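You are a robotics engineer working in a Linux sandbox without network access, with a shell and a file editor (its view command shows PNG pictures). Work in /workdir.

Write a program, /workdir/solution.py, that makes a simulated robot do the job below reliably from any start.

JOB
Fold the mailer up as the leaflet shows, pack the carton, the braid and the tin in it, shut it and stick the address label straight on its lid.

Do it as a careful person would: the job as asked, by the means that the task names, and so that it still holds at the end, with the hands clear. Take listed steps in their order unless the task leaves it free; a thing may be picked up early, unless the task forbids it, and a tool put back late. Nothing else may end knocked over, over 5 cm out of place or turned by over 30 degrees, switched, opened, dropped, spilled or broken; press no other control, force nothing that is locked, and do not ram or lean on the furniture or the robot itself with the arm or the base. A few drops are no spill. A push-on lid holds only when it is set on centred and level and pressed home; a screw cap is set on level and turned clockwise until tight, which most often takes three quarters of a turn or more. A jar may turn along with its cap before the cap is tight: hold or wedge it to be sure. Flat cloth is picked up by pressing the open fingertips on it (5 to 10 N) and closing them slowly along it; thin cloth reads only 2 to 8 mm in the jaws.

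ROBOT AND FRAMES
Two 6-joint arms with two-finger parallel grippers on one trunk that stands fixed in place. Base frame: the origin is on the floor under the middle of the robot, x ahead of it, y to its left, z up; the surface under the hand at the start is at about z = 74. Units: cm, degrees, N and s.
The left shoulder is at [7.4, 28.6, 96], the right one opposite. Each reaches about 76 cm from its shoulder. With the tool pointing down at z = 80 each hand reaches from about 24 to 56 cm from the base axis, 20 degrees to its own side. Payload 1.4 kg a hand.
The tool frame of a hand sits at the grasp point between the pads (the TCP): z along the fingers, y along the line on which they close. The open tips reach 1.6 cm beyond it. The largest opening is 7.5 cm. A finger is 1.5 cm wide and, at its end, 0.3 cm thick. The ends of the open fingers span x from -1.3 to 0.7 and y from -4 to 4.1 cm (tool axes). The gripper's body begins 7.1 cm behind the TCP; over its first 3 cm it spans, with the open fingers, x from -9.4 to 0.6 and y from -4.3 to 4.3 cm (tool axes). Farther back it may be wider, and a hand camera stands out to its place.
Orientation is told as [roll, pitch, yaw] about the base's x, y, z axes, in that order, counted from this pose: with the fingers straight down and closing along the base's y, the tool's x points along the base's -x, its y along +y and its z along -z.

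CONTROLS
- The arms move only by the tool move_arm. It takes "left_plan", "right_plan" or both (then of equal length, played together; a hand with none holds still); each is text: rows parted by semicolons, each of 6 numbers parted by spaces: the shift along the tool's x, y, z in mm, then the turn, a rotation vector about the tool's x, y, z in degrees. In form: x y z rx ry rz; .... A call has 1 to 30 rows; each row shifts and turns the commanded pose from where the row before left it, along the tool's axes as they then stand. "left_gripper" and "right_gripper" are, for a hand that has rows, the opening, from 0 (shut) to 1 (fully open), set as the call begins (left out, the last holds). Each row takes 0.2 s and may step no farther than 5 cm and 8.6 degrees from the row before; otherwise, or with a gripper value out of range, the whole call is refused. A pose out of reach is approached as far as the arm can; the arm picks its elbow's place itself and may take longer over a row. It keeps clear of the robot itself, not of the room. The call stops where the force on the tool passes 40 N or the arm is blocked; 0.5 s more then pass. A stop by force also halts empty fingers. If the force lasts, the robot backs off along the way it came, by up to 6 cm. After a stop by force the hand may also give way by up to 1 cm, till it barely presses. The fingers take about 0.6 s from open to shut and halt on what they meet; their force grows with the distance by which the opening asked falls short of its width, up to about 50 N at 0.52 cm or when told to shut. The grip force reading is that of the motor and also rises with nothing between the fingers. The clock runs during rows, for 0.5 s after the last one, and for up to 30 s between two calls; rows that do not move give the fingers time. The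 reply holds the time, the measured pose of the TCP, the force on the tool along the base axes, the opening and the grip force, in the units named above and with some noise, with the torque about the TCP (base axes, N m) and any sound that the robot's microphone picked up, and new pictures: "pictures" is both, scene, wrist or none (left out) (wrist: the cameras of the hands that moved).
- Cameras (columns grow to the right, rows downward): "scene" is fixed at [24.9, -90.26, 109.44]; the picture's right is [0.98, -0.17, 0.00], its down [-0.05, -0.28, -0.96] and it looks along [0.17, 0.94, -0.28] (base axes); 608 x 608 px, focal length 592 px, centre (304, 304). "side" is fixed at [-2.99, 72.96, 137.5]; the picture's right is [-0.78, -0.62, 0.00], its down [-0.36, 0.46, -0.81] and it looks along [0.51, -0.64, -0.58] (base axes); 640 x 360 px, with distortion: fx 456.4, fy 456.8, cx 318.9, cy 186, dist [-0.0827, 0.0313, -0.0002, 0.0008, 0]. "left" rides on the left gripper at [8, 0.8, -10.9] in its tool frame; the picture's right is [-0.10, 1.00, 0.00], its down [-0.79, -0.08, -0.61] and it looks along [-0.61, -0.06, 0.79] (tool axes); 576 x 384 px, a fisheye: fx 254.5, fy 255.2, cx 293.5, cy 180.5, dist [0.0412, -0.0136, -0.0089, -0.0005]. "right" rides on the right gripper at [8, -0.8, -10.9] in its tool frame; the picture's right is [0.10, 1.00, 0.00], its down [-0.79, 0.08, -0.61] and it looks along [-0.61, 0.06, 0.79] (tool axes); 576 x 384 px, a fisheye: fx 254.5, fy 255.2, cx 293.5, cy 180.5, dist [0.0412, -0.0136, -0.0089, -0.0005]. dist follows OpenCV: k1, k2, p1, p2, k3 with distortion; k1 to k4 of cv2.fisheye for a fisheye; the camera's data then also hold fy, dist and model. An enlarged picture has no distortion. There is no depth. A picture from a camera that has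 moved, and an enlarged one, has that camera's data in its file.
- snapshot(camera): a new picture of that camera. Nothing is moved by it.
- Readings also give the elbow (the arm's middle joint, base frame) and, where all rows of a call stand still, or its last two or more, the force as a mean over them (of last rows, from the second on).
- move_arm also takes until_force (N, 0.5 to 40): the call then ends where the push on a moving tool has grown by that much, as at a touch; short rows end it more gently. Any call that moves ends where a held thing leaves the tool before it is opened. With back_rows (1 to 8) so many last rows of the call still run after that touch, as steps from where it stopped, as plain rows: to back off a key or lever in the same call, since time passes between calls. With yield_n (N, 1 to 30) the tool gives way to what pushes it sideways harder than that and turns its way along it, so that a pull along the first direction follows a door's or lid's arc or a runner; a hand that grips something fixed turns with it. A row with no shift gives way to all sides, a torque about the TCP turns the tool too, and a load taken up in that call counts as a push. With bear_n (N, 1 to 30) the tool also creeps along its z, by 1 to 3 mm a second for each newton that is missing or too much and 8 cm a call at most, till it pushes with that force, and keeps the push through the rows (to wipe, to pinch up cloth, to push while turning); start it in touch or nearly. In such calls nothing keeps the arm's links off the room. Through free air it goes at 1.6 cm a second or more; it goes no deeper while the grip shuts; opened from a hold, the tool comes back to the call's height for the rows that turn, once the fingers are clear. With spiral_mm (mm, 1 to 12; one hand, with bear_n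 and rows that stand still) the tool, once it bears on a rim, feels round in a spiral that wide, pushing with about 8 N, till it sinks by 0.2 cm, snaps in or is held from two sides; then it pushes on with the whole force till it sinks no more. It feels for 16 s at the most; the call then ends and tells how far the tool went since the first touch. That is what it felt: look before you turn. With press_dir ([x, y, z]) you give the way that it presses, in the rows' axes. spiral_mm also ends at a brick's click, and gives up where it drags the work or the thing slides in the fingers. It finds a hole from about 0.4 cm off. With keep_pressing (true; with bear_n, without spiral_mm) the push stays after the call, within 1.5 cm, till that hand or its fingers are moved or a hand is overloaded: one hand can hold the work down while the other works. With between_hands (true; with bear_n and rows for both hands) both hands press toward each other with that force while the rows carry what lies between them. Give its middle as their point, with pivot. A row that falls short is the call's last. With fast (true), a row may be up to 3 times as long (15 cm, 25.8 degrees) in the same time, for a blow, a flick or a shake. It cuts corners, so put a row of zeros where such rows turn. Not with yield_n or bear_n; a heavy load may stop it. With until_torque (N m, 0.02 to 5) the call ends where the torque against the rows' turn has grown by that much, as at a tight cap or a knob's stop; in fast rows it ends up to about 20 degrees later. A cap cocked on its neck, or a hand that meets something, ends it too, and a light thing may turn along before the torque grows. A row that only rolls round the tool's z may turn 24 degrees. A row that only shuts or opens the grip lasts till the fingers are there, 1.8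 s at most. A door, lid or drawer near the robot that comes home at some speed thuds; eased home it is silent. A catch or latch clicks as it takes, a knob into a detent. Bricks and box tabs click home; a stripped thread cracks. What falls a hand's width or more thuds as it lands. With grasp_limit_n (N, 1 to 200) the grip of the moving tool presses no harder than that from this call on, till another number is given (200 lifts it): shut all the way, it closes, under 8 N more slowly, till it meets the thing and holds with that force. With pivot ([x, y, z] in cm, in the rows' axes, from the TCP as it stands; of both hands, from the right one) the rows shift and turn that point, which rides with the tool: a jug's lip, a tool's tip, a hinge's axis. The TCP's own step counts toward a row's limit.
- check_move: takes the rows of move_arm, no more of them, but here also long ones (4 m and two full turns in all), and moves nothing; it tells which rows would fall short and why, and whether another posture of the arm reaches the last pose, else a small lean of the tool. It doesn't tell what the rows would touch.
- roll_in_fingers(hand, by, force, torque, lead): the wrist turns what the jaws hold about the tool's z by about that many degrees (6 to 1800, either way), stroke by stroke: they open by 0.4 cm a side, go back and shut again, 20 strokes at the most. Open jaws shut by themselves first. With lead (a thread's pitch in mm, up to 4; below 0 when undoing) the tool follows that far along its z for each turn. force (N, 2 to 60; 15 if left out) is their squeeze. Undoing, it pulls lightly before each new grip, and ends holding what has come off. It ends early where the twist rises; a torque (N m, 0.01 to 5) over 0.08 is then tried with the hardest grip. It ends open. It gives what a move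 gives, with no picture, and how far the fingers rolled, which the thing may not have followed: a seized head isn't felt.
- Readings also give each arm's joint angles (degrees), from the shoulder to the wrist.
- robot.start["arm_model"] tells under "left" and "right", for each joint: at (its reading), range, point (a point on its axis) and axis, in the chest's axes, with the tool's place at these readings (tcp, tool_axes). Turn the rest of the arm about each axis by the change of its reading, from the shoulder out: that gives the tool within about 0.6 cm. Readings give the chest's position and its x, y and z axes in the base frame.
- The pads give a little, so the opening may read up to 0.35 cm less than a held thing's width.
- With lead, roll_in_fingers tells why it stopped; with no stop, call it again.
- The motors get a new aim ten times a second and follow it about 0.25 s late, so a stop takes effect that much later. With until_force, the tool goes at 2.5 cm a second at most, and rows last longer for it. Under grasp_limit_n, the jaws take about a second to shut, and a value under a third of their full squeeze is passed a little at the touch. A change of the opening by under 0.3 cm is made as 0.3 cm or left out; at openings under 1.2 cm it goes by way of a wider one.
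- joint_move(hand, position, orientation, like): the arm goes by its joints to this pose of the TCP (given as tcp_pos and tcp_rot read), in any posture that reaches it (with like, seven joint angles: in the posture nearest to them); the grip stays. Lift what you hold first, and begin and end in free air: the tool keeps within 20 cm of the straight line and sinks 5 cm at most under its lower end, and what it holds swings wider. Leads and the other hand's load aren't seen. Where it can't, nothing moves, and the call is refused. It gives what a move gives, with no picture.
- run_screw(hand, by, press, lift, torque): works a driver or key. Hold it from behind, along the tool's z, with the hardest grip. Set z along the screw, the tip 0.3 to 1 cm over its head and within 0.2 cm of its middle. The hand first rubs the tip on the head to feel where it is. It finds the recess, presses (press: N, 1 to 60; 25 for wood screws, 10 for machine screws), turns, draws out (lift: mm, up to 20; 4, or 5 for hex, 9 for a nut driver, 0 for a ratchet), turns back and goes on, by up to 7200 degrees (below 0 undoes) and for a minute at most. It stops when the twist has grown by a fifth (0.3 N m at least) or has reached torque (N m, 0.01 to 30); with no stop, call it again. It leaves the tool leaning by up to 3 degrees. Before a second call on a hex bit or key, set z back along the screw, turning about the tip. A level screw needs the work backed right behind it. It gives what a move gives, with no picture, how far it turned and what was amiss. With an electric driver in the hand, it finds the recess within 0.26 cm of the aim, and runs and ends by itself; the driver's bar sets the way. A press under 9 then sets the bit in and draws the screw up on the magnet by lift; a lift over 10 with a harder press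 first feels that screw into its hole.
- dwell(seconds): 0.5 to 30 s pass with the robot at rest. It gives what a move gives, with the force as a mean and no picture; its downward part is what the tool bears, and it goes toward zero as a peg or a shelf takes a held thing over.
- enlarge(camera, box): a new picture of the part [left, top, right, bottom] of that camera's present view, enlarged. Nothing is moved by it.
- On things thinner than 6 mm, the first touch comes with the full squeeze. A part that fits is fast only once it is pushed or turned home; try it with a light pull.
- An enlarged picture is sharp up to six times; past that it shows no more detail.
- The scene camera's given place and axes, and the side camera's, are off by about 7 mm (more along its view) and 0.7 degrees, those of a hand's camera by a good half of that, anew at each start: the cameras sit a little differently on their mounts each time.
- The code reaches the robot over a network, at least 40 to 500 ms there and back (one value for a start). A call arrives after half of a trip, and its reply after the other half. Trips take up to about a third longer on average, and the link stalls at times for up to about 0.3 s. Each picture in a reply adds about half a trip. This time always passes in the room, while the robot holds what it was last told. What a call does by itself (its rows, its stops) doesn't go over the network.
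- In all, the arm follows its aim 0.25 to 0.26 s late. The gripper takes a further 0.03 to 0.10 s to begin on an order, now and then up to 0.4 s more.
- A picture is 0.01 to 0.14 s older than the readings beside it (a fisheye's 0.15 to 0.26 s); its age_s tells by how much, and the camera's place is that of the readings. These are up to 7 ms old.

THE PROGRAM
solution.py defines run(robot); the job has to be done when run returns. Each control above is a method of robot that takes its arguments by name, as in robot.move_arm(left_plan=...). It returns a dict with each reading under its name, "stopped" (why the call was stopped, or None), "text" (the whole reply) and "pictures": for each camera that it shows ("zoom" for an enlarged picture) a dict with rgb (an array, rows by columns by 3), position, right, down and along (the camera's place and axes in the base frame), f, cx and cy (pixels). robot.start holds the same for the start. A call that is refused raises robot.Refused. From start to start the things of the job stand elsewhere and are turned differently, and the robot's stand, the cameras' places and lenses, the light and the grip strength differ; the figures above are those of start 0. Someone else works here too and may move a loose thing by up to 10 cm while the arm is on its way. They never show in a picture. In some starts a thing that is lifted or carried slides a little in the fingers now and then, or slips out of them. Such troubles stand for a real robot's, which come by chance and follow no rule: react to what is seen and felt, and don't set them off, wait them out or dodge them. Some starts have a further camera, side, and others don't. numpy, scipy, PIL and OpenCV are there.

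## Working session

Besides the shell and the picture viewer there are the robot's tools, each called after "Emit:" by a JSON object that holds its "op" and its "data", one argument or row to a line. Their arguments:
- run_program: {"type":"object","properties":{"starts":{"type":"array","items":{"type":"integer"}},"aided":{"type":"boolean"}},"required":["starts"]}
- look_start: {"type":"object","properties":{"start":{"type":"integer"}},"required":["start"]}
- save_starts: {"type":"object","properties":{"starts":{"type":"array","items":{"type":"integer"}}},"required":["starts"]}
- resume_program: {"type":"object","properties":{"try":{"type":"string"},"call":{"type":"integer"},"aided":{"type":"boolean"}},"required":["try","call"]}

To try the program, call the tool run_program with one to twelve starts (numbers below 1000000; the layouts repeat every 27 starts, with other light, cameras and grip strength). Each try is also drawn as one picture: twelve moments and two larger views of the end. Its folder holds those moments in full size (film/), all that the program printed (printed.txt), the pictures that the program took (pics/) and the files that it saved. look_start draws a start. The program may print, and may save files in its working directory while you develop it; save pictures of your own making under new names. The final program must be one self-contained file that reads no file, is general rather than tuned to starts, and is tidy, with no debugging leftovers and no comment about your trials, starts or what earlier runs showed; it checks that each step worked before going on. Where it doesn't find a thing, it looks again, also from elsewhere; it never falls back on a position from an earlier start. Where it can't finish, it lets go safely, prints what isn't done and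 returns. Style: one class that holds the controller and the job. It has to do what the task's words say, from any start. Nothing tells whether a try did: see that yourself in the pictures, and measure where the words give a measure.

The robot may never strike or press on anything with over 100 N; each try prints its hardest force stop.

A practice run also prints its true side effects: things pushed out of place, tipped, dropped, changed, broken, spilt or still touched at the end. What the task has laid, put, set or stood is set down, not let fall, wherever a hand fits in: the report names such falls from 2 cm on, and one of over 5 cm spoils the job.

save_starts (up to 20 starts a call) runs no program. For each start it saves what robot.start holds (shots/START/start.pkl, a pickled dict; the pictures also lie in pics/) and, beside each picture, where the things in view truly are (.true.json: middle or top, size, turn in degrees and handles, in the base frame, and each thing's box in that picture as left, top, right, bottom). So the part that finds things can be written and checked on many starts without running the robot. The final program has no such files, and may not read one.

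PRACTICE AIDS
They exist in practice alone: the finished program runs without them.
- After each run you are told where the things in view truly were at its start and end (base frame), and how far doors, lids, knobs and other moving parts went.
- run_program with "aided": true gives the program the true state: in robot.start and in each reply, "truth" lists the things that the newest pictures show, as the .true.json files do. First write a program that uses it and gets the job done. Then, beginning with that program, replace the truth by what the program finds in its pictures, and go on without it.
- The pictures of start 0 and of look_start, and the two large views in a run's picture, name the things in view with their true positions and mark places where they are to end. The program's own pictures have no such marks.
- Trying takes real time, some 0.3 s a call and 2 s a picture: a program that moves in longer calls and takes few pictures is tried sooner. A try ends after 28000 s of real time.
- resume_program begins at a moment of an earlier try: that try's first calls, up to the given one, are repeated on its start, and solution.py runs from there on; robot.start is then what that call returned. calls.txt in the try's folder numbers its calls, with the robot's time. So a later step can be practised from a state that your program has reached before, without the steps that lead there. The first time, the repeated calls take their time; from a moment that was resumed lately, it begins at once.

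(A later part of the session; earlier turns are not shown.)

```bash
cd /workdir; sed -n 325,552p src/0_head.py
```

```text
            outline = np.array(panel[3]) @ spin(Z * yaw)[:2, :2].T + 34
            cv2.fillPoly(shadow, [np.round(outline[:, ::-1] * 8).astype(np.int32)], 1, cv2.LINE_8, 3)
        template = 2 * shadow.astype(np.float32) - cv2.dilate(shadow, np.ones((7, 7)))
        _, score, _, (column, row) = cv2.minMaxLoc(cv2.matchTemplate(evidence, template, cv2.TM_CCORR))
        if score > best[0]:
            best = score, np.array([origin[0] + row + 34, origin[1] + column + 34, yaw], float)
    return best[1]


def mount_from_fingers(view):
    """How far a hand camera sits from its given place, from the outline of the open fingers."""
    points = []
    for a, b, out, count in FINGER_EDGES:
        for p in np.linspace(a, b, count):
            finger = np.array([p, p + .05 * unit(np.subtract(b, a)), p + .05 * np.array(out)])
            points += [finger, finger * [1, -1, 1]]
    tcp, axes = view['tool']
    view = dict(view, position=axes.T @ (view['position'] - tcp), axes=view['axes'] @ axes)
    change, known, seen = fit_edges(lambda x: [(nudged(view, x), np.array(points))], [-view['light']], [.35] * 6,
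                                    (14, 10, 5, 3, 2.5), 12)
    return change, known, seen.mean()


def own_hand(view):
    """The pixels in which a hand camera sees its own gripper."""
    tcp, axes = view['tool']
    mask = np.zeros(view['light'].shape, np.uint8)
    finger = np.array([(.7, 0, TIP), (-.6, 0, TIP), (.7, .6, 0), (-9.4, 0, -5.2), (-9.4, 1.5, -6.3), (.7, 2.3, -5.3),
                       (.7, 0, -6.3)]) + V * view['gap'] / 2
    palm = np.array([(x, y, z) for x in (.7, -9.4) for y in (-6, 0, 6) for z in (-6.3, -12)])
    for part in (finger, finger * [1, -1, 1], palm):
        cv2.fillConvexPoly(mask, cv2.convexHull(project(view, tcp + part @ axes.T).astype(np.int32)), 1)
    return cv2.dilate(mask, np.ones((13, 13))) > 0


def off_table(view):
    """The pixels whose line of sight passes down on the robot's side of the table's plain top."""
    rows, columns = np.indices(view['light'].shape)
    x, y = (columns - view['cx']) / view['f'], (rows - view['cy']) / view['f']
    radius = np.hypot(x, y) + 1e-9
    angle = radius / (1 + view['dist'][0] * radius ** 2)
    ray = np.dstack([x, y, radius / np.tan(angle)]) @ view['axes']
    ahead, _, height = view['position'] - (view['edge'], 0, TABLE)
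    return (ray[..., 2] < 0) & (height * ray[..., 0] < ahead * ray[..., 2])


def card_evidence(view):
    """Per pixel +1 for card, -1 for table, and 0 where a hand, something dark or perhaps the floor is seen."""
    grey, card = view['browns']
    evidence = np.clip((view['brown'] - grey) / (card - grey) * 2 - 1, -1, np.where(off_table(view), 0, 1))
    return evidence * ((view['light'] > .3 * np.percentile(view['light'], 85)) & ~own_hand(view))


def table_edge(views, place):
    """The x from which on the table's top is plain."""
    counts = np.zeros((2, 20))
    for view in views:
        free = (cv2.dilate(cover(view, mailer_rims(place, {})), np.ones((9, 9))) == 0) & ~own_hand(view)
        counts += [np.nansum(top_view(view, np.float32(pixels), (15, -25), (20, 50), 1), 1)
                   for pixels in (free & (card_evidence(view) < -.5), free)]
    return 16 + max(np.flatnonzero(counts[0] < .4 * counts[1]), default=0)


def likeliest(views, place, angles, name, candidates):
    """The angle of one crease that best explains where the pictures show card."""
    evidence = [card_evidence(view) for view in views]
    scores = [sum((cover(view, rims) * seen).sum() for view, seen in zip(views, evidence))
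              for rims in (mailer_rims(place, {**angles, name: angle}) for angle in candidates)]
    return candidates[int(np.argmax(scores))]


def agreement(views, evidence, place, angles):
    """How well the mailer's outline parts card from table in the pictures: 1 is a perfect match."""
    rims, band, sums = mailer_rims(place, angles), np.ones((21, 21)), np.zeros((2, 2))
    for view, seen in zip(views, evidence):
        mask = cover(view, rims)
        for total, zone in zip(sums, (mask - cv2.erode(mask, band), cv2.dilate(mask, band) - mask)):
            total += (zone * seen).sum(), (zone * np.abs(seen)).sum()
    return (sums[:, 0] / (sums[:, 1] + 50)) @ [.5, -.5]


def likeliest_place(views, evidence, place, angles):
    """The place within a hand's breadth of this one at which the mailer best covers the card that is seen."""
    def score(place):
        rims = mailer_rims(place, angles)
        return sum((cover(view, rims) * seen).sum() for view, seen in zip(views, evidence))

    rough = max((place + (3 * i - 12, 3 * j - 12, 0) for i, j in np.ndindex(9, 9)), key=score)
    return rough + climb(lambda x: score(rough + x), [1.5, 1.5, 6])


def table_colour(view, place):
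    """The colour of the table round the flat blank."""
    blank = cover(view, mailer_rims(place, {}))
    ring = cv2.dilate(blank, np.ones((25, 25))) > cv2.dilate(blank, np.ones((7, 7)))
    return np.median(view['rgb'][ring & (view['light'] > .4 * np.percentile(view['light'], 85))], 0)


def slate_things(views, place, edge):
    """The outlines of the slate-blue things beyond the table's edge: the tray and the label feeder."""
    origin, shape, step = np.array([edge - 2, -70]), (110, 280), .5
    blue = dark = plain = 0
    for view in views:
        rgb = np.where(own_hand(view)[..., None], np.nan, cv2.blur(view['rgb'], (3, 3)))
        colour = top_view(view, rgb, origin, shape, step, .5) / table_colour(view, place)
        light = colour.mean(-1)
        bluish = (colour[..., 2] > 1.1 * colour[..., 0]) & (light > .15) & (light < .9)
        blue, dark, plain = blue + bluish, dark + (light < .3), plain + (~bluish & (light > .45))
    mask = cv2.morphologyEx((blue > plain).astype(np.uint8), cv2.MORPH_OPEN, np.ones((3, 3)))
    mask = cv2.morphologyEx(cv2.dilate(mask, np.ones((17, 17))) & (blue + dark > plain), cv2.MORPH_OPEN, np.ones((3, 3)))
    mask = cv2.morphologyEx(mask, cv2.MORPH_CLOSE, np.ones((5, 5)))
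    outlines = cv2.findContours(mask, cv2.RETR_EXTERNAL, cv2.CHAIN_APPROX_SIMPLE)[0]
    hulls = [cv2.convexHull(outline)[:, 0, ::-1] * step + origin for outline in outlines]
    return [hull for hull in hulls if 40 < cv2.contourArea(np.float32(hull)) < 700 and hull[:, 0].max() > edge + 10]


def rectangle(size):
    return np.array([(-1, -1), (1, -1), (1, 1), (-1, 1)]) * size[:2] / 2


def best_place(evidence, origin, step, size, yaws, border=.8):
    """The place (x, y, yaw) at which a rectangle best covers a top view's evidence, and its share of a perfect match."""
    half, best = int((np.hypot(*size[:2]) / 2 + border) / step) + 2, (-np.inf, None)
    for yaw in yaws:
        inner, outer = (cv2.fillPoly(np.zeros((2 * half + 1,) * 2, np.uint8),
                                     [np.int32(8 * (rectangle(size + more) @ spin(Z * yaw)[:2, :2].T / step + half)[:, ::-1])],
                                     1, cv2.LINE_8, 3).astype(np.float32) for more in (0, 2 * border))
        template = inner / inner.sum() - (outer - inner) / (outer - inner).sum()
        _, score, _, (column, row) = cv2.minMaxLoc(cv2.matchTemplate(np.float32(evidence), template, cv2.TM_CCORR))
        if score > best[0]:
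            best = score, np.array([origin[0] + (row + half) * step, origin[1] + (column + half) * step, yaw])
    return best[1], best[0]


def fit_white(view, points_at, spread, reaches):
    """Fits the numbers x so that points_at(x) run round something white; also gives the share of them that fits."""
    field, view = np.nan_to_num(whiteness(view)), dict(view, light=np.float32(~own_hand(view)))

    def wanted(x):
        return sample(view['light'], project(view, points_at(x)[:, :1]), 0)[:, 0] > .5

    x, _, seen = fit_edges(lambda x: [(view, points_at(x))], [field], spread, reaches, .12, wanted)
    return x, seen.sum() / max(wanted(x).sum(), len(seen) * .6)


def whiteness(view):
    return np.log(np.where(own_hand(view), np.nan, view['rgb'][..., 2] + 10)).astype(np.float32)


def find_label(view, near, height, reach=16):
    """The place of the white label, lying level at this height, and how surely it is seen."""
    def points_at(x):
        origin, axes = frame_of(place + x)
        return origin + height * Z + rim(rectangle(LABEL), .3) @ axes.T

    corner, step = np.asarray(near[:2]) - reach, .2
    top = top_view(view, whiteness(view), corner, (10 * reach, 10 * reach), step, height)
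    place, contrast = best_place(np.nan_to_num(top - np.nanmedian(top)), corner, step, LABEL, range(-150, -29, 3))
    change, share = fit_white(view, points_at, [1, 1, 8], (8, 5, 3))
    return place + change, share * (contrast > .2)


def find_held_label(view, tip, axes):
    """How far the label that hangs from a fingertip has slid out and turned, and how surely it is seen."""
    def points_at(x):
        return tip + (points @ spin(Z * x[2]).T + x[[0, 1, 3]]) @ (axes @ spin(U * x[4])).T

    points = rim(rectangle(LABEL) + (0, LABEL[1] / 2 - LABEL_GRIP), .3)
    points = points[points[:, 0, 1] > 1]
    x, share = fit_white(view, points_at, [.6, .6, 6, .3, 4], (12, 8, 5, 3))
    return x[1:3], share


def climb(score, steps):
    """The numbers near zero with the best score, found in ever smaller steps."""
    x, best = np.zeros(len(steps)), score(np.zeros(len(steps)))
    for share in (1, 1, .5, .5, .25, .25, .12):
        for step in np.r_[np.diag(steps), -np.diag(steps)] * share:
            while step.any() and (value := score(x + step)) > best:
                x, best = x + step, value
    return x


def good_evidence(view, name, card=None):
    """Per pixel +1 for the colour of one of the goods, -1 for any other, and 0 on the camera's own hand.

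    `card` marks pixels that mostly show card, if that is what the thing lies on.
    """
    _, mixes, level = GOODS[name]
    value = (view['rgb'] @ np.float32(mixes).T).min(-1) / (view['rgb'].sum(-1) + 30)
    if card is not None:
        value -= .75 * max(0, np.median(value[card]))
    return cv2.morphologyEx(np.clip(2 * value / level - 2, -1, 1), cv2.MORPH_CLOSE, np.ones((7, 7))) * ~own_hand(view)


def good_cover(view, name, place, floor, sides=True, more=0):
    """The pixels that one of the goods covers, with its sides or with its top alone."""
    size, turns, (origin, axes) = GOODS[name][0] + more, np.arange(0, 360, 20), frame_of(place)
    top = rim(np.c_[cos(turns), sin(turns)] * size[:2] / 2 if name == 'tin' else rectangle(size), .7)[:, 0]
    points = np.r_[top + THICK * Z, top * [1, size[2] / size[1], 1]] if sides else top + THICK * Z
    hull = cv2.convexHull(np.int32(np.clip(project(view, origin + floor * Z + points @ axes.T), -2000, 2000) * 8))
    return cv2.fillConvexPoly(np.zeros(view['light'].shape, np.uint8), hull, 1, cv2.LINE_8, 3) > 0


def find_good(view, evidence, name, floor=TRAY, near=False):
    """Place and height of one of the goods, and the share of it that shows its colour.

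    The height is the given one unless the thing is near enough for its size to tell.
    """
    def score(place, floor):
        glare = evidence[good_cover(view, name, place, floor, False)].clip(-1, 0).sum()
        return evidence[good_cover(view, name, place, floor)].sum() - .6 * glare

    def raised(x):
        return place + x[:3] + x[3] * np.r_[sight[:2] / sight[2], 0], floor + x[3]

    origin, step, turn = np.array([14, -72]), .4, 0 if name == 'tin' else 5
    top = np.nan_to_num(top_view(view, evidence, origin, (160, 260), step, floor + THICK * .7), nan=-1)
    rough = best_place(top, origin, step, GOODS[name][0], range(-180, 0, 10) if turn else [0])[0]
    place = max((first + climb(lambda x: score(first + x, floor), [.4, .4, turn]) for first in (rough, rough + 18 * turn * Z)),
                key=lambda place: score(place, floor))
    inner, outer = (good_cover(view, name, place, floor, True, more) for more in (0, 1.5))
    share = (evidence[inner].clip(0).sum() - evidence[outer & ~inner].clip(0).sum()) / max(inner.sum(), 50)
    if near:
        sight = np.r_[place[:2], TABLE + floor + THICK * .7] - view['position']
        change = climb(lambda x: score(*raised(x)), [.3, .3, .6 * turn, .4])
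        place, floor = raised(np.r_[change[:3], np.clip(change[3] + .15, -.8, .4)])
    return place, floor, share
```

```bash
cd /workdir; sed -n 1,136p src/1_core.py; cat src/2_drag.py
```

```text
class Trouble(Exception):
    """A step did not work."""


class Blocked(Trouble):
    """A move was stopped on its way."""


class MailerJob:
    """Controls the two arms and does the job."""

    def __init__(self, robot):
        self.robot, self.reply = robot, robot.start
        chest = np.array(robot.start['chest position'])
        self.arms = {}
        for hand in HANDS:
            model = robot.start['arm_model'][hand]
            self.arms[hand] = {
                'at': np.array(model['at'])[JOINTS], 'range': np.array(model['range'])[JOINTS],
                'points': np.array(model['point'])[JOINTS] + chest, 'axes': unit(np.array(model['axis'])[JOINTS]),
                'tcp': np.array(model['tcp']) + chest,
                'tool': Rotation.from_matrix(np.array(model['tool_axes']).T).as_matrix()}
        self.errors = {hand: USUAL_ERRORS.copy() for hand in HANDS}
        self.command = {hand: self.reading(hand) for hand in HANDS}
        self.aim = {hand: self.where(hand) for hand in HANDS}
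        self.doubts = {hand: [] for hand in HANDS}
        self.sightings, self.mounts, self.browns = [], [], {}
        self.place = np.array([0, 0, -90.])
        self.angles = {}
        self.clicks = self.edge = 0
        self.pinned = self.holding = self.carrying = self.tray = self.feeder = self.working_place = None

    # ------------------------------------------------------------ arms

    def forward(self, hand, joints):
        """The tool's pose, and the joints' axes and places, at these joint angles."""
        arm, turn, shift, axes, points = self.arms[hand], np.eye(3), np.zeros(3), [], []
        for axis, point, angle in zip(arm['axes'], arm['points'], joints - arm['at']):
            axes.append(turn @ axis)
            points.append(turn @ point + shift)
            turn = turn @ spin(axis * angle)
            shift = points[-1] - turn @ point
        return turn @ arm['tcp'] + shift, turn @ arm['tool'], np.array(axes), np.array(points)

    def inverse(self, hand, tcp, tool, joints=None, margin=1):
        """Joint angles for a pose, and by how much they miss it."""
        arm = self.arms[hand]
        joints = np.array([0, 20, 80, 80, 90, 0.]) if joints is None else joints
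        for _ in range(60):
            now, now_tool, axes, points = self.forward(hand, joints)
            miss = np.r_[tcp - now, 20 * np.radians(spin_of(tool @ now_tool.T))]
            if np.linalg.norm(miss) < .005:
                break
            slope = np.r_[np.cross(axes, now - points).T, 20 * axes.T]
            step = np.degrees(np.linalg.solve(slope.T @ slope + .5 * np.eye(6), slope.T @ miss))
            step *= min(1, 20 / np.abs(step).max())
            joints = np.clip(joints + step, arm['range'][:, 0] + margin, arm['range'][:, 1] - margin)
        return joints, np.linalg.norm(miss)

    def weight_on(self, hand, joints):
        """The torques (N m) that the arm's own weight puts on its joints."""
        tcp, tool, axes, points = self.forward(hand, joints)
        masses = np.array([0, 1.2, 1, .4, .4, .7])
        centres = np.array([points[0], points[1:3].mean(0), points[2:4].mean(0), points[4], points[4],
                            tcp - 12 * tool[:, 2]])
        return np.array([axes[i] @ np.cross(masses[i:] @ (centres[i:] - points[i]), -.098 * Z) for i in range(6)])

    @staticmethod
    def deflection(errors, torques):
        """How far the joints truly stand from their readings under these torques."""
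        return errors[:6] + np.r_[0, errors[12:], 0] * torques

    def reading(self, hand):
        turn = Rotation.from_euler('xyz', self.reply[f'{hand}_tcp_rot'], degrees=True).as_matrix()
        return np.array(self.reply[f'{hand}_tcp_pos']), turn * [-1, 1, -1]

    def joints(self, hand):
        return self.inverse(hand, *self.reading(hand), np.array(self.reply[f'{hand}_joint angles'])[JOINTS], 0)[0]

    def where(self, hand):
        """The tool's true pose in the base frame."""
        joints = self.joints(hand)
        joints = joints + self.deflection(self.errors[hand], self.weight_on(hand, joints))
        return self.forward(hand, joints)[:2] + (np.zeros(6),)

    def to_base(self, target, place=None):
        origin, axes = frame_of(self.place if place is None else place)
        return origin + axes @ target[0], axes @ target[1], (target[2].reshape(2, 3) @ axes.T).ravel()

    def to_mailer(self, target):
        origin, axes = frame_of(self.place)
        return axes.T @ (target[0] - origin), axes.T @ target[1], (target[2].reshape(2, 3) @ axes).ravel()

    def leeway(self, hand, targets, place=None):
        """The least room (cm) that the arm has in these poses, 3 degrees of a joint's range counting as 1 cm."""
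        joints, least = None, np.inf
        for target in targets:
            tcp, tool, _ = self.to_base(target, place)
            joints, miss = self.inverse(hand, tcp, tool, joints, 0)
            if miss > .1:
                return -miss
            centres = np.r_[tcp + HAND_BALLS[:, :3] @ tool.T, self.forward(hand, joints)[3][3:5]]
            rooms = [np.linalg.norm(np.maximum(0, np.abs(centres - BEAM[0]) - BEAM[1]), axis=1), centres[:, 2] - TABLE]
            if self.feeder is not None:
                outside = [-cv2.pointPolygonTest(np.float32(self.feeder), tuple(centre[:2]), True) for centre in centres]
                rooms.append(np.hypot(np.maximum(0, outside), np.maximum(0, centres[:, 2] - TABLE - FEEDER)))
            least = min(least, (np.array(rooms) - np.r_[HAND_BALLS[:, 3], 3.5, 3.5]).min() + 1.5,
                        np.abs(self.arms[hand]['range'].T - joints).min() / 3)
        return least

    def reaches(self, hand, targets, place=None):
        """Whether the arm reaches these poses with its joints well inside their ranges."""
        joints = None
        for target in targets:
            joints, miss = self.inverse(hand, *self.to_base(target, place)[:2], joints, 6)
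            if miss > .1:
                return False
        return True

    def least_pitch(self, hand, targets_at, pitches, place=None):
        """The first of the pitches at which the arm reaches all of targets_at(pitch)."""
        for pitch in pitches:
            if self.reaches(hand, targets_at(pitch), place):
                return pitch
        raise Trouble(f'the {hand} hand cannot reach its work')

    def hover(self, hand, point, axes, place=None):
        """A pose in the air that leans toward the hand's shoulder as far as it must to be reached."""
        origin, frame = frame_of(self.place if place is None else place)
        lean = unit(np.cross(Z, (self.arms[hand]['points'][0] - origin) @ frame - point))
        tilt = self.least_pitch(hand, lambda tilt: [pose(point, spin(lean * tilt) @ axes)], [*range(0, 61, 5), -10, -20], place)
        return pose(point, spin(lean * tilt) @ axes)

    def aside(self, hand, u=14, v=-3, z=16, place=None):

    # ------------------------------------------------------------ placing the blank

    def look_around(self):
        """Brings the hands over the table and takes the first pictures."""
        def station(x, y, z, axes):
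            return {hand: self.to_base(pose((SIDE[hand] * y, x, z), axes(hand)), (0, 0, -90)) for hand in HANDS}

        stations = [station(30, 13, 25, across),
                    station(36, 20, 20, lambda hand: along(hand, 0, 10)),
                    station(33, 24, 21, lambda hand: across(hand, 0, -8))]
        ways = {}
        for hand in HANDS:
            now, goal = self.joints(hand), self.inverse(hand, *stations[0][hand][:2])[0]
            ways[hand] = [self.forward(hand, now + (goal - now) * t)[:2] + (np.zeros(6),) for t in (.25, .5, .75)]
        self.drive(ways, step=4)
        for _ in range(2):
            views = self.survey(stations)
            self.edge = table_edge(views, self.place)
            things = slate_things(views, self.place, self.edge)
            self.log('== edge', self.edge)
            sides = [[thing for thing in things if g * (thing[:, 1].mean() - self.place[1]) > 15] for g in (-1, 1)]
            if all(sides):
                self.tray, self.feeder = (min(side, key=lambda thing: np.linalg.norm(thing.mean(0) - self.place[:2]))
                                          for side in sides)
                self.log('== things', self.tray.mean(0), self.feeder.mean(0))
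                return
            stations = [station(32, 16, 27, across), station(38, 30, 24, lambda hand: across(hand, 0, -8))]
        raise Trouble('the tray and the label feeder were not both found')

    def crowding(self, places, outline):
        """By how much points (u + iv) of the mailer, at each of these places, come too near the tray and the feeder."""
        spots = (places[..., :2] @ [1, 1j])[..., None] + np.exp(1j * np.radians(places[..., 2:])) * outline
        rows, columns = np.clip(spots.real * 4, 0, 399).astype(int), np.clip(spots.imag * 4 + 300, 0, 599).astype(int)
        total = 0
        for thing, room in ((self.tray, 1), (self.feeder, 2)):
            inside = cv2.fillPoly(np.zeros((400, 600), np.uint8), [np.int32(thing[:, ::-1] * 4 + [300, 0])], 1)
            distance = (ndimage.distance_transform_edt(1 - inside) - ndimage.distance_transform_edt(inside)) / 4
            total = total + np.maximum(0, room - distance[rows, columns].min(-1)) ** 1.5
        return total

    def free_place(self, outline, x, y):
        """A place near (x, y), square to the robot, at which these points of the mailer have room."""
        places = np.stack(np.meshgrid(x + np.arange(-.5, 2.1, .5), np.arange(-16, 16.1, .5), np.arange(-100, -79, 2.5)), -1)
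        cost = 12 * self.crowding(places, outline) + np.abs(places - [x, y, -90]) @ [3, 1, .7]
        return places.reshape(-1, 3)[cost.argmin()]

    def sliding_path(self, goal):
        """Places through which the blank gets to the goal without sweeping anything aside."""
        detours = np.stack(np.meshgrid(np.arange(-8, 7, 2), np.arange(-8, 9, 2), [-.35, 0, .35]), -1).reshape(-1, 3)
        vias = (self.place + goal) / 2 + detours * [1, 1, goal[2] - self.place[2]]
        paths = np.concatenate([np.linspace(self.place, vias, 7, axis=1), np.linspace(vias, goal, 7, axis=1)[:, 1:]], 1)
        cost = 10 * self.crowding(paths, BLANK).sum(1) + np.abs(detours) @ [1, 1, 6] + 5 * np.maximum(0, 33 - vias[:, 0])
        return paths[cost.argmin(), ::3]

    def press_points(self, path):
        """Two points of the blank, one for each hand, that stay in easy reach all along the path."""
        card = np.zeros((200, 200), np.uint8)
        for name, panel in PANELS.items():
            if self.angles.get(name, 0) < 10:
                cv2.fillPoly(card, [np.int32(np.array(panel[3])[:, ::-1] * 3 + 100)], 1)
        card, best = cv2.erode(card, np.ones((9, 9))), (np.inf, None)
        for u, v, slant in np.ndindex(7, 6, 7):
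            line = spin(Z * (10 * slant - 30 - 90 - (path[0, 2] + path[-1, 2]) / 2))[:, 0]
            points = {hand: np.array([2 * u - 6, 2 * v - 6, CARD]) + SIDE[hand] * 9.5 * line for hand in HANDS}
            if all(card[tuple(np.int32(point[:2] * 3 + 100))] for point in points.values()):
                cost = .1 * np.hypot(2 * u - 6, 2 * v - 9) + .3 * abs(slant - 3)
                for hand, point in points.items():
                    spots = np.array([origin + axes @ point for origin, axes in map(frame_of, path)])
                    far = np.linalg.norm(spots[:, :2] - self.arms[hand]['points'][0, :2], axis=1).max()
                    cost += max(0, far - 46) ** 1.5 / 2 + 2 * max(0, 30 - spots[:, 0].min())
                best = min(best, (cost, points), key=lambda choice: choice[0])
        return best[1]

    def slide(self, path):
        """Drags the flat blank along a path with a fingertip of each hand."""
        square, ways = (0, 0, -90), {}
        for hand, point in self.press_points(path).items():
            spots = [spin(Z * 90) @ (origin + axes @ point - TABLE * Z) for origin, axes in map(frame_of, path)]

            def at(k, up=0, push=(0, 0, 0), hand=hand, spots=spots):
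                pitch = self.least_pitch(hand, lambda p: [pose(spots[k] + z * Z, across(hand, 12, p)) for z in (0, 6)],
                                         range(0, 46, 5), square)
                return self.to_base(pose(spots[k] + up * Z, across(hand, 12, pitch), tip_for(pitch), push), square)

            pulls = [7 * step / max(.4, np.linalg.norm(step)) - 8 * Z for step in np.diff(spots, axis=0)]
            last = len(spots) - 1
            ways[hand] = ([at(0, 7), at(0, 1)], [at(0, -.2), at(0, -.1, -8 * Z), at(0, -.1, pulls[0])],
                          [at(k + 1, -.1, pull) for k, pull in enumerate(pulls)],
                          [at(last, -.1, -8 * Z), at(last, .3), at(last, 1), at(last, 8)])
        for k, (step, hold) in enumerate(((3, 0), (.4, 0), (1, 1), (3, 0))):
            self.drive({hand: ways[hand][k] for hand in HANDS}, {hand: 0 for hand in HANDS}, step, hold)

    def station(self, u, v, z, axes):
        return {hand: self.to_base(pose((SIDE[hand] * u, v, z), axes(hand))) for hand in HANDS}

    def square_up(self):
        """Brings the blank to its working place and calibrates the arms there."""
        elbow_room = [u + 1j * v for u in (-23, 19) for v in range(-10, 17, 2)]
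        goal = self.free_place(np.r_[BLANK, elbow_room], np.clip(39, self.place[0] - 12, self.place[0] + 6), 0)
        near, slack = np.array([1, 1, 3]), np.array([.4, .4, 4])
        for attempt in range(7):
            if (np.abs(goal - self.place) < near * (1 + (attempt > 3))).all():
                self.survey([self.station(15, -4, 11, lambda hand: along(hand, 0, 15)),
                             self.station(9, -6, 12, lambda hand: along(hand, 25, -5)),
                             self.station(12, -1, 10, lambda hand: across(hand, 35, 0)),
                             self.station(10, 2, 12, lambda hand: across(hand, 10, 25))])
                if (np.abs(goal - self.place) < 2.5 * near).all():
                    self.working_place = self.place
                    return
            self.slide(self.sliding_path(goal + np.clip(goal - self.place, -slack, slack)))
            self.place = goal
            self.survey([self.station(11, -6, 17, lambda hand: across(hand, 5, -5))])
        raise Trouble('the blank would not slide to its working place')

    def keep_square(self):
        """Brings the blank back if it has left its working place."""
        if (np.abs(self.place - self.working_place) > [2, 3, 8]).any():
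            self.drive({hand: self.swing(hand, self.aside(hand)) for hand in HANDS})
            self.square_up()
```

```bash
cd /workdir; cat src/3_fold.py
```

```text
    # ------------------------------------------------------------ folding the box

    def measure(self, hands, name, candidates):
        """Looks at one crease and gives its angle."""
        views = [self.view(hand) for hand in hands]
        for _ in range(2):
            self.angles[name] = likeliest(views, self.place, self.angles, name, candidates)
            self.find_mailer(views, [name])
        return self.angles[name]

    def astray(self, hand):
        """How far the hand is from where it was sent."""
        return np.linalg.norm(self.where(hand)[0] - self.aim[hand][0])

    def bite(self, hand, at, edge, gap, top=40, force=12):
        """Catches a flat flap's edge with a finger pad and bends it up far enough to stay off the table."""
        self.go(hand, at(0, edge + .45, 8, up=9), grip=gap)
        for _ in range(3):
            self.go(hand, at(0, edge + .45, 8, up=1.2))
            self.go(hand, at(0, edge + .45, 8), at(0, edge + .45, 8, down=12), step=.3)
            self.work(hand, at(0, edge, 8, inward=force, down=9), step=.3, hold=1)
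            self.work(hand, at(0, edge, 8, inward=force, down=1),
                      *[at(a, edge, 8, inward=force, onward=3) for a in range(10, top + 1, 10)])
            caught = self.astray(hand) < 2.2
            self.work(hand, at(top, edge, 8, inward=3, onward=3), at(top - 4, edge + 1.2, 8), at(15, edge + 1.2, 15))
            if caught:
                break

    def crease_back_ear(self, hand):
        """Folds a back ear right over, so that it springs back to stand upright."""
        g, v, edge, gap, name = SIDE[hand], 7.5, 4.65, 4.5, f'{hand} back ear'

        def path(pitch):
            return arc((g * EAR, v, 0), g * U, across(hand, 0, pitch), gap, tip_for(pitch)[0])

        def corners(pitch):
            return [path(pitch)(0, edge, 8), path(pitch)(0, edge, 8, up=9), path(pitch)(90, edge, 28)]

        for _ in range(5):
            self.keep_square()
            at = path(self.least_pitch(hand, corners, range(5, 41, 5)))
            self.pin(OTHER[hand], -g * 2.5, v)
            if self.angles.get(name, 0) < 12:
                self.bite(hand, at, edge, gap)
            else:
                self.go(hand, at(15, edge + 1.2, 20, up=8), at(15, edge + 1.2, 20), grip=gap)
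            self.go(hand, at(3, edge + .7, 28), at(6, edge - .4, 28), *[at(a, edge - .8, 28) for a in (20, 35, 50)],
                    *[at(a, edge - 1.1, 28 + (a - 65) / 12, up=.15) for a in range(65, 166, 20)],
                    at(180, edge - 1.1, 37, down=3, up=.6), step=1, hold=2)
            self.peek(hand)
            self.go(hand, *[at(a, edge - .5, 30, up=.3) for a in (150, 120, 90, 65)], at(65, edge + 4, 20), step=2)
            self.unpin()
            if self.measure(HANDS, name, range(0, 111, 5)) > 65:
                return
        raise Trouble(f'the {name} would not fold')

    def park(self, hand, axes, u=18, v=-3, z=14, grip=None):
        self.go(hand, pose((SIDE[hand] * u, v, z), axes), grip=grip)

    def stand_front_wall(self):
        """Folds the front wall well over toward the base, so that it springs back to stand nearly upright."""
        edge, gap = LID - WALL, 4.5
        first, at = (arc((u, -WALL, 0), -V, along('right', 30), gap, .7) for u in (3, 6))
        for _ in range(4):
            self.keep_square()
            self.drive({'right': self.swing('right', pose((18, -3, 14), across('right', 10)))})
            self.park('right', along('right'), v=-9)
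            self.pin('left', 1.5, 0, 30)
            self.bite('right', first, edge, gap, 30, 15)
            self.unpin(3)
            self.pin('left', -4, 2.5, 15, above=3)
            self.work('right', at(10, edge + 1.2, 20), at(2, edge + .7, 20), at(2, edge - .4, 20),
                      *[at(a, edge - .9, 20, onward=4) for a in (12, 20, 35, 50, 70, 85, 100)],
                      *[at(a, edge - 1.2, 20 + (a - 100) / 4, onward=push) for a, push in ((115, 4), (130, 6), (145, 10))],
                      step=1, hold=1)
            self.robot.dwell(seconds=20)
            self.peek('right')
            self.work('right', *[at(a, edge - 1, 20 + max(0, a - 100) / 4) for a in range(130, 54, -15)],
                      at(55, edge + 2.5, 10, up=4), step=2)
            self.unpin()
            if self.measure(HANDS, 'front', range(0, 91, 5)) > 60:
                self.park('left', across('left', 15))
                self.park('left', along('left', 22), 14, -8)
                return
        raise Trouble('the front wall would not fold')

    def on_front_wall(self, hand, u, z, push=(0, 0, 0)):
        """The pose in which the jaws straddle the front wall and hold it nearly upright."""
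        turn = spin(U * 3)
        return pose(turn @ (SIDE[hand] * u, 0, z) - WALL * V, turn @ along(hand, 40), (-.6, 0, TIP), push)

    def crease_front_ear(self, hand):
        """While one hand holds the front wall, the other sweeps its ear inward and pinches it flat."""
        g, holder, gap, radius, turn = SIDE[hand], OTHER[hand], 4.8, 3.3, spin(U * 3)

        def at(angle, up=0):
            return pose(turn @ (g * (EAR + radius * cos(angle)), radius * sin(angle), 3) + (0, -WALL, up),
                        turn @ along(hand, np.interp(angle, (-35, 60), (22, 40))), (-.6, -g * gap / 2, TIP))

        hold, pinch = self.on_front_wall(holder, 3, 4.5), self.on_front_wall(hand, 5.8, 3)
        self.move({holder: [self.on_front_wall(holder, 3, 11)], hand: [lifted(at(-35, 8), -2 * V)]}, {holder: 4, hand: gap})
        self.go(holder, hold)
        self.go(holder, hold, grip=0, hold=4, grasp_limit_n=40)
        self.move({holder: [self.on_front_wall(holder, 3, 4.5, -7 * Z)], hand: [lifted(at(-35), -2 * V)]}, step=1.5)
        self.go(hand, *[at(a) for a in range(-30, 136, 15)], step=1)
        self.go(hand, pinch, grip=0, hold=4, step=.5, grasp_limit_n=25)
        self.robot.dwell(seconds=1.5)
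        self.go(hand, pinch, *[at(a) for a in range(135, 59, -15)], at(60, 8), grip=gap, step=1.5)
        self.go(holder, hold)
        self.go(holder, hold, hold, hold, self.on_front_wall(holder, 3, 11), grip=3)
        self.angles[f'{hand} front ear'] = 94
        self.look(HANDS, ['front', f'{hand} front ear'])

    def on_back_ear(self, hand, angle, pitch, down=0, back=0):
        """The pose in which the jaws straddle a back ear while the back wall stands at this angle."""
        axes = across(hand, 0, pitch)
        return pose(spin(U * angle) @ (SIDE[hand] * EAR, 4.6, 2.8) + (0, WALL, CARD / 2) - back * axes[:, 2], axes,
                    (0, 0, 0), -down * Z)

    def take_by_ear(self, hand, angle, pitch):
        """Pinches a back ear while the back wall stands at this angle."""
        for gap in (3, 4.5, 6):
            self.go(hand, *[self.on_back_ear(hand, angle, pitch, back=back) for back in (7, 3)], grip=gap)
            self.go(hand, self.on_back_ear(hand, angle, pitch), step=1)
            self.go(hand, self.on_back_ear(hand, angle, pitch), grip=0, hold=4, grasp_limit_n=200)
            if .08 < self.gap(hand) < .7:
                return
            self.go(hand, *[self.on_back_ear(hand, angle, pitch, back=back) for back in (0, 0, 0, 9)], grip=gap)
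            self.angles['back'] = angle
            self.look([hand], [f'{hand} back ear'])
        raise Trouble(f'the {hand} back ear was missed')

    def raise_back_wall(self):
        """Turns the back wall upright by its ears, hand over hand; the left hand then keeps it there."""
        self.move({hand: [pose((SIDE[hand] * 14, -4, 16), along(hand)), pose((SIDE[hand] * 13, 0, 15), across(hand, 0, 10))]
                   for hand in HANDS})
        angle, before = 0, None
        for hand, until in (('left', 36), ('right', 72), ('left', 89)):
            first = self.least_pitch(hand, lambda p: [self.on_back_ear(hand, angle, p, back=b) for b in (0, 6)],
                                     range(45 - until + angle, 46, 3))
            self.take_by_ear(hand, angle, first)
            if before:
                self.go(OTHER[hand], before(), before(), before(), before(back=7), grip=3)
            self.go(hand, *[self.on_back_ear(hand, a, first + a - angle, 3) for a in np.linspace(angle, until, 5)], step=1)
            self.peek(hand)
            before = lambda back=0, state=(hand, until, first + until - angle): self.on_back_ear(*state, back=back)
            angle = until
        self.holding = 'left', before()
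        self.hold(9)
        self.angles.update(back=87, lid=0)
        self.go('right', self.aside('right'))
        self.look(['right'], ['lid'])

    def held(self, down, roll=0, inward=0):
        """The holding hand's pose when it presses the box down or rolls it up on its own side."""
        hand, (tcp, axes, _) = self.holding
        edge, turn = SIDE[hand] * OUTER * U, spin(V * SIDE[hand] * roll)
        return edge + turn @ (tcp - edge), turn @ axes, np.r_[-SIDE[hand] * inward, 0, -down, 0, 0, 0]

    def hold(self, down, roll=0):
        self.go(self.holding[0], self.held(down, roll), step=1)

    def let_go(self, hand, *onward, gap=3):
        """Opens the jaws where they are, lifts them off the wall that they held and goes on."""
        here = lifted(self.to_mailer(self.aim[hand]), 0)
        self.go(hand, here)
        self.go(hand, here, here, here, lifted(here, (0, -1.5, 8.5)), *onward, grip=gap, step=2.5)

    def on_side(self, hand, u, z, tilt=0, gap=0):
        """The pose with the inner fingertip at a point, leaning back far enough to clear the lid."""
        return pose((SIDE[hand] * u, .4, z), across(hand, tilt, 32), (0, SIDE[hand] * gap / 2, TIP))

    def round_side(self, hand, z, angle, radius, *rest):
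        """The same, with the point given by its angle and radius from a crease of the outer wall."""
        return self.on_side(hand, OUTER + radius * cos(angle), z + radius * sin(angle), *rest)

    def roll_side(self, hand):
        """Gets under a side strip while the other hand tips the box, and stands it up against the ears."""
        holder, gap = OTHER[hand], 5.4

        def at(*place):
            return self.round_side(hand, *place)

        self.move({hand: [self.on_side(hand, 20, 13, 25), self.on_side(hand, 26, 8, 40)],
                   holder: [self.held(3), self.held(2, 8)]}, {hand: 0})
        self.go(hand, self.on_side(hand, 26, 2.6, 45), self.on_side(hand, 22.4, 2.6, 45), step=1.5)
        self.move({hand: [at(0, 14, 13, 45)], holder: [self.held(3), self.held(12)]}, step=1)
        self.go(hand, *[at(0, a, 13, 45) for a in (22, 33, 45)], step=1.5)
        self.peek(hand)
        self.go(hand, at(0, 50, 12.8, 40, gap), grip=gap, step=1)
        self.go(hand, at(0, 65, 12.5, 38, gap), at(0, 80, 11.5, 35, gap), at(0, 87, 10.5, 35, gap), step=1.5)
        self.move({hand: [at(HEIGHT, *place, gap) for place in ((100, 3.1, 35), (120, 3.3, 32), (140, 3.7, 27))],
                   holder: [self.held(12, 0, push) for push in (3, 5, 4)]}, step=1)
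        self.angles.update({f'{hand} outer': 90, f'{hand} top': 34, f'{hand} inner': 12})
        self.locate([self.view(hand)], ['lid'])

    def seat_tab(self, hand):
        """Rolls the inner wall down between the open jaws and pinches it until its tab is in the slot."""
        gap = 5.4

        def palm(up, down=0):
            return pose((SIDE[hand] * 9.2, -4.4, HEIGHT + .35 + up), across(hand, 0, 41), (.6, 0, -7.1), -down * Z)

        self.move({hand: [self.on_side(hand, 4.6, 7.5, 13, gap)], OTHER[hand]: [self.held(12)]}, step=1)
        self.go(hand, *[self.on_side(hand, *place, gap) for place in ((4.5, 5.5, 5), (4.3, 3, 0), (4.3, 1.6, 0))], step=1)
        self.peek(hand)
        self.go(hand, self.on_side(hand, 6.7, 1.5, 0, 2.8), grip=2.8, hold=1, step=.7)
        self.go(hand, self.on_side(hand, 8.8, 1.5), grip=0, hold=5, grasp_limit_n=30)
        self.peek(hand)
        seated, clicks = self.gap(hand) < 1.3, self.clicks
        if seated:
            self.go(hand, self.on_side(hand, 8.9, 1.5), self.on_side(hand, 8.9, 1.5), palm(1), grip=2, step=1)
            up, push = self.press(hand, palm, 18)
            for limit in (18, 24, 30, 30):
                if self.clicks > clicks:
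                    break
                self.go(hand, palm(up, push), grip=0, hold=6, grasp_limit_n=limit)
                self.go(hand, palm(up + .1, push), grip=2, hold=2)
        self.let_go(hand)
        return seated

    def press_side(self, hand):
        """Presses a rolled side wall home from above."""
        g = SIDE[hand]

        def top(up, down=0):
            return pose((g * 8.8, 0, HEIGHT + .15 + up), along(hand, 4, 8), push=-down * Z)

        self.go(hand, lifted(top(4), 2 * g * U), top(2), top(1.2), grip=0)
        up, _ = self.press(hand, top, 22, .3)
        self.go(hand, top(up), top(3), lifted(top(5), 4 * g * U), pose((g * 13, -1.5, 13), across(hand, 0, 25)))

    def gather_side(self, hand):
        """Stands a side wall that has sprung back up again, with the open jaws round its top."""
        self.go(hand, self.on_side(hand, 17, 14, 45, OPENING), self.on_side(hand, 17, 9, 45, OPENING), grip=OPENING)
        self.move({hand: [self.on_side(hand, 4.4, 9.2, 45, OPENING)], OTHER[hand]: [self.held(12, 0, 4)]}, step=1.5)
        self.go(hand, self.on_side(hand, 5.1, 8.5, 35, 5.4), grip=5.4, step=.5)

    def stands_firm(self, hand):
        """Nudges a side wall, which makes it spring open unless it is locked, and looks at it."""
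        self.gather_side(hand)
        self.let_go(hand, self.aside(hand), gap=OPENING)
        return likeliest([self.view(hand)], self.place, self.angles, f'{hand} outer', (30, 50, 70, 90)) == 90

    def lock_side(self, hand):
        """Rolls the inner wall in and presses it down until its tab clicks."""
        clicks = self.clicks
        self.move({hand: [self.on_side(hand, 5.4, 8.9, 20, 5.4)], OTHER[hand]: [self.held(12, 0, 2)]}, step=1)
        self.angles.update({f'{hand} {name}': 90 for name in ('outer', 'top', 'inner')})
        for attempt in range(5):
            try:
                if attempt:
                    self.gather_side(hand)
                if self.seat_tab(hand):
                    self.press_side(hand)
            except Blocked:
                self.hold(12)
                self.let_go(hand)
            if self.clicks > clicks:
                return
        if not self.stands_firm(hand):
            raise Trouble(f'the {hand} side wall would not lock')

    def take_by_side(self, hand):
        """Pinches a finished side wall."""
        grip = self.on_side(hand, 9, 3)
        self.go(hand, lifted(grip, (0, -1.5, 8)), grip=4)
        self.go(hand, grip, step=1.5)
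        self.go(hand, grip, grip=0, hold=4, grasp_limit_n=200)
        self.holding = hand, grip

    def change_hands(self):
        """The right hand takes the box over and slides it to where the left strip has room."""
        self.take_by_side('right')
        self.let_go('left', self.aside('left'))
        self.angles.update(back=88, front=88)
        self.look(['left'], ['lid'])
        room = [u + 1j * v for u in range(-37, 13, 2) for v in range(-8, 7, 2)]
        self.shift_box(self.free_place(room, 38.5, 0))
        self.look(['left'], ['lid'])

    def shift_box(self, goal):
        """Slides the box over the table with the right hand, which holds it; the left one keeps beside it."""
        places = np.linspace(self.place, goal, 5)
        self.drive({'right': [self.to_base(self.held(0), place) for place in places],
                    'left': [self.to_base(self.aside('left', place=place), place) for place in places]}, step=1.5, hold=2)
        self.place = np.array(goal, float)
```

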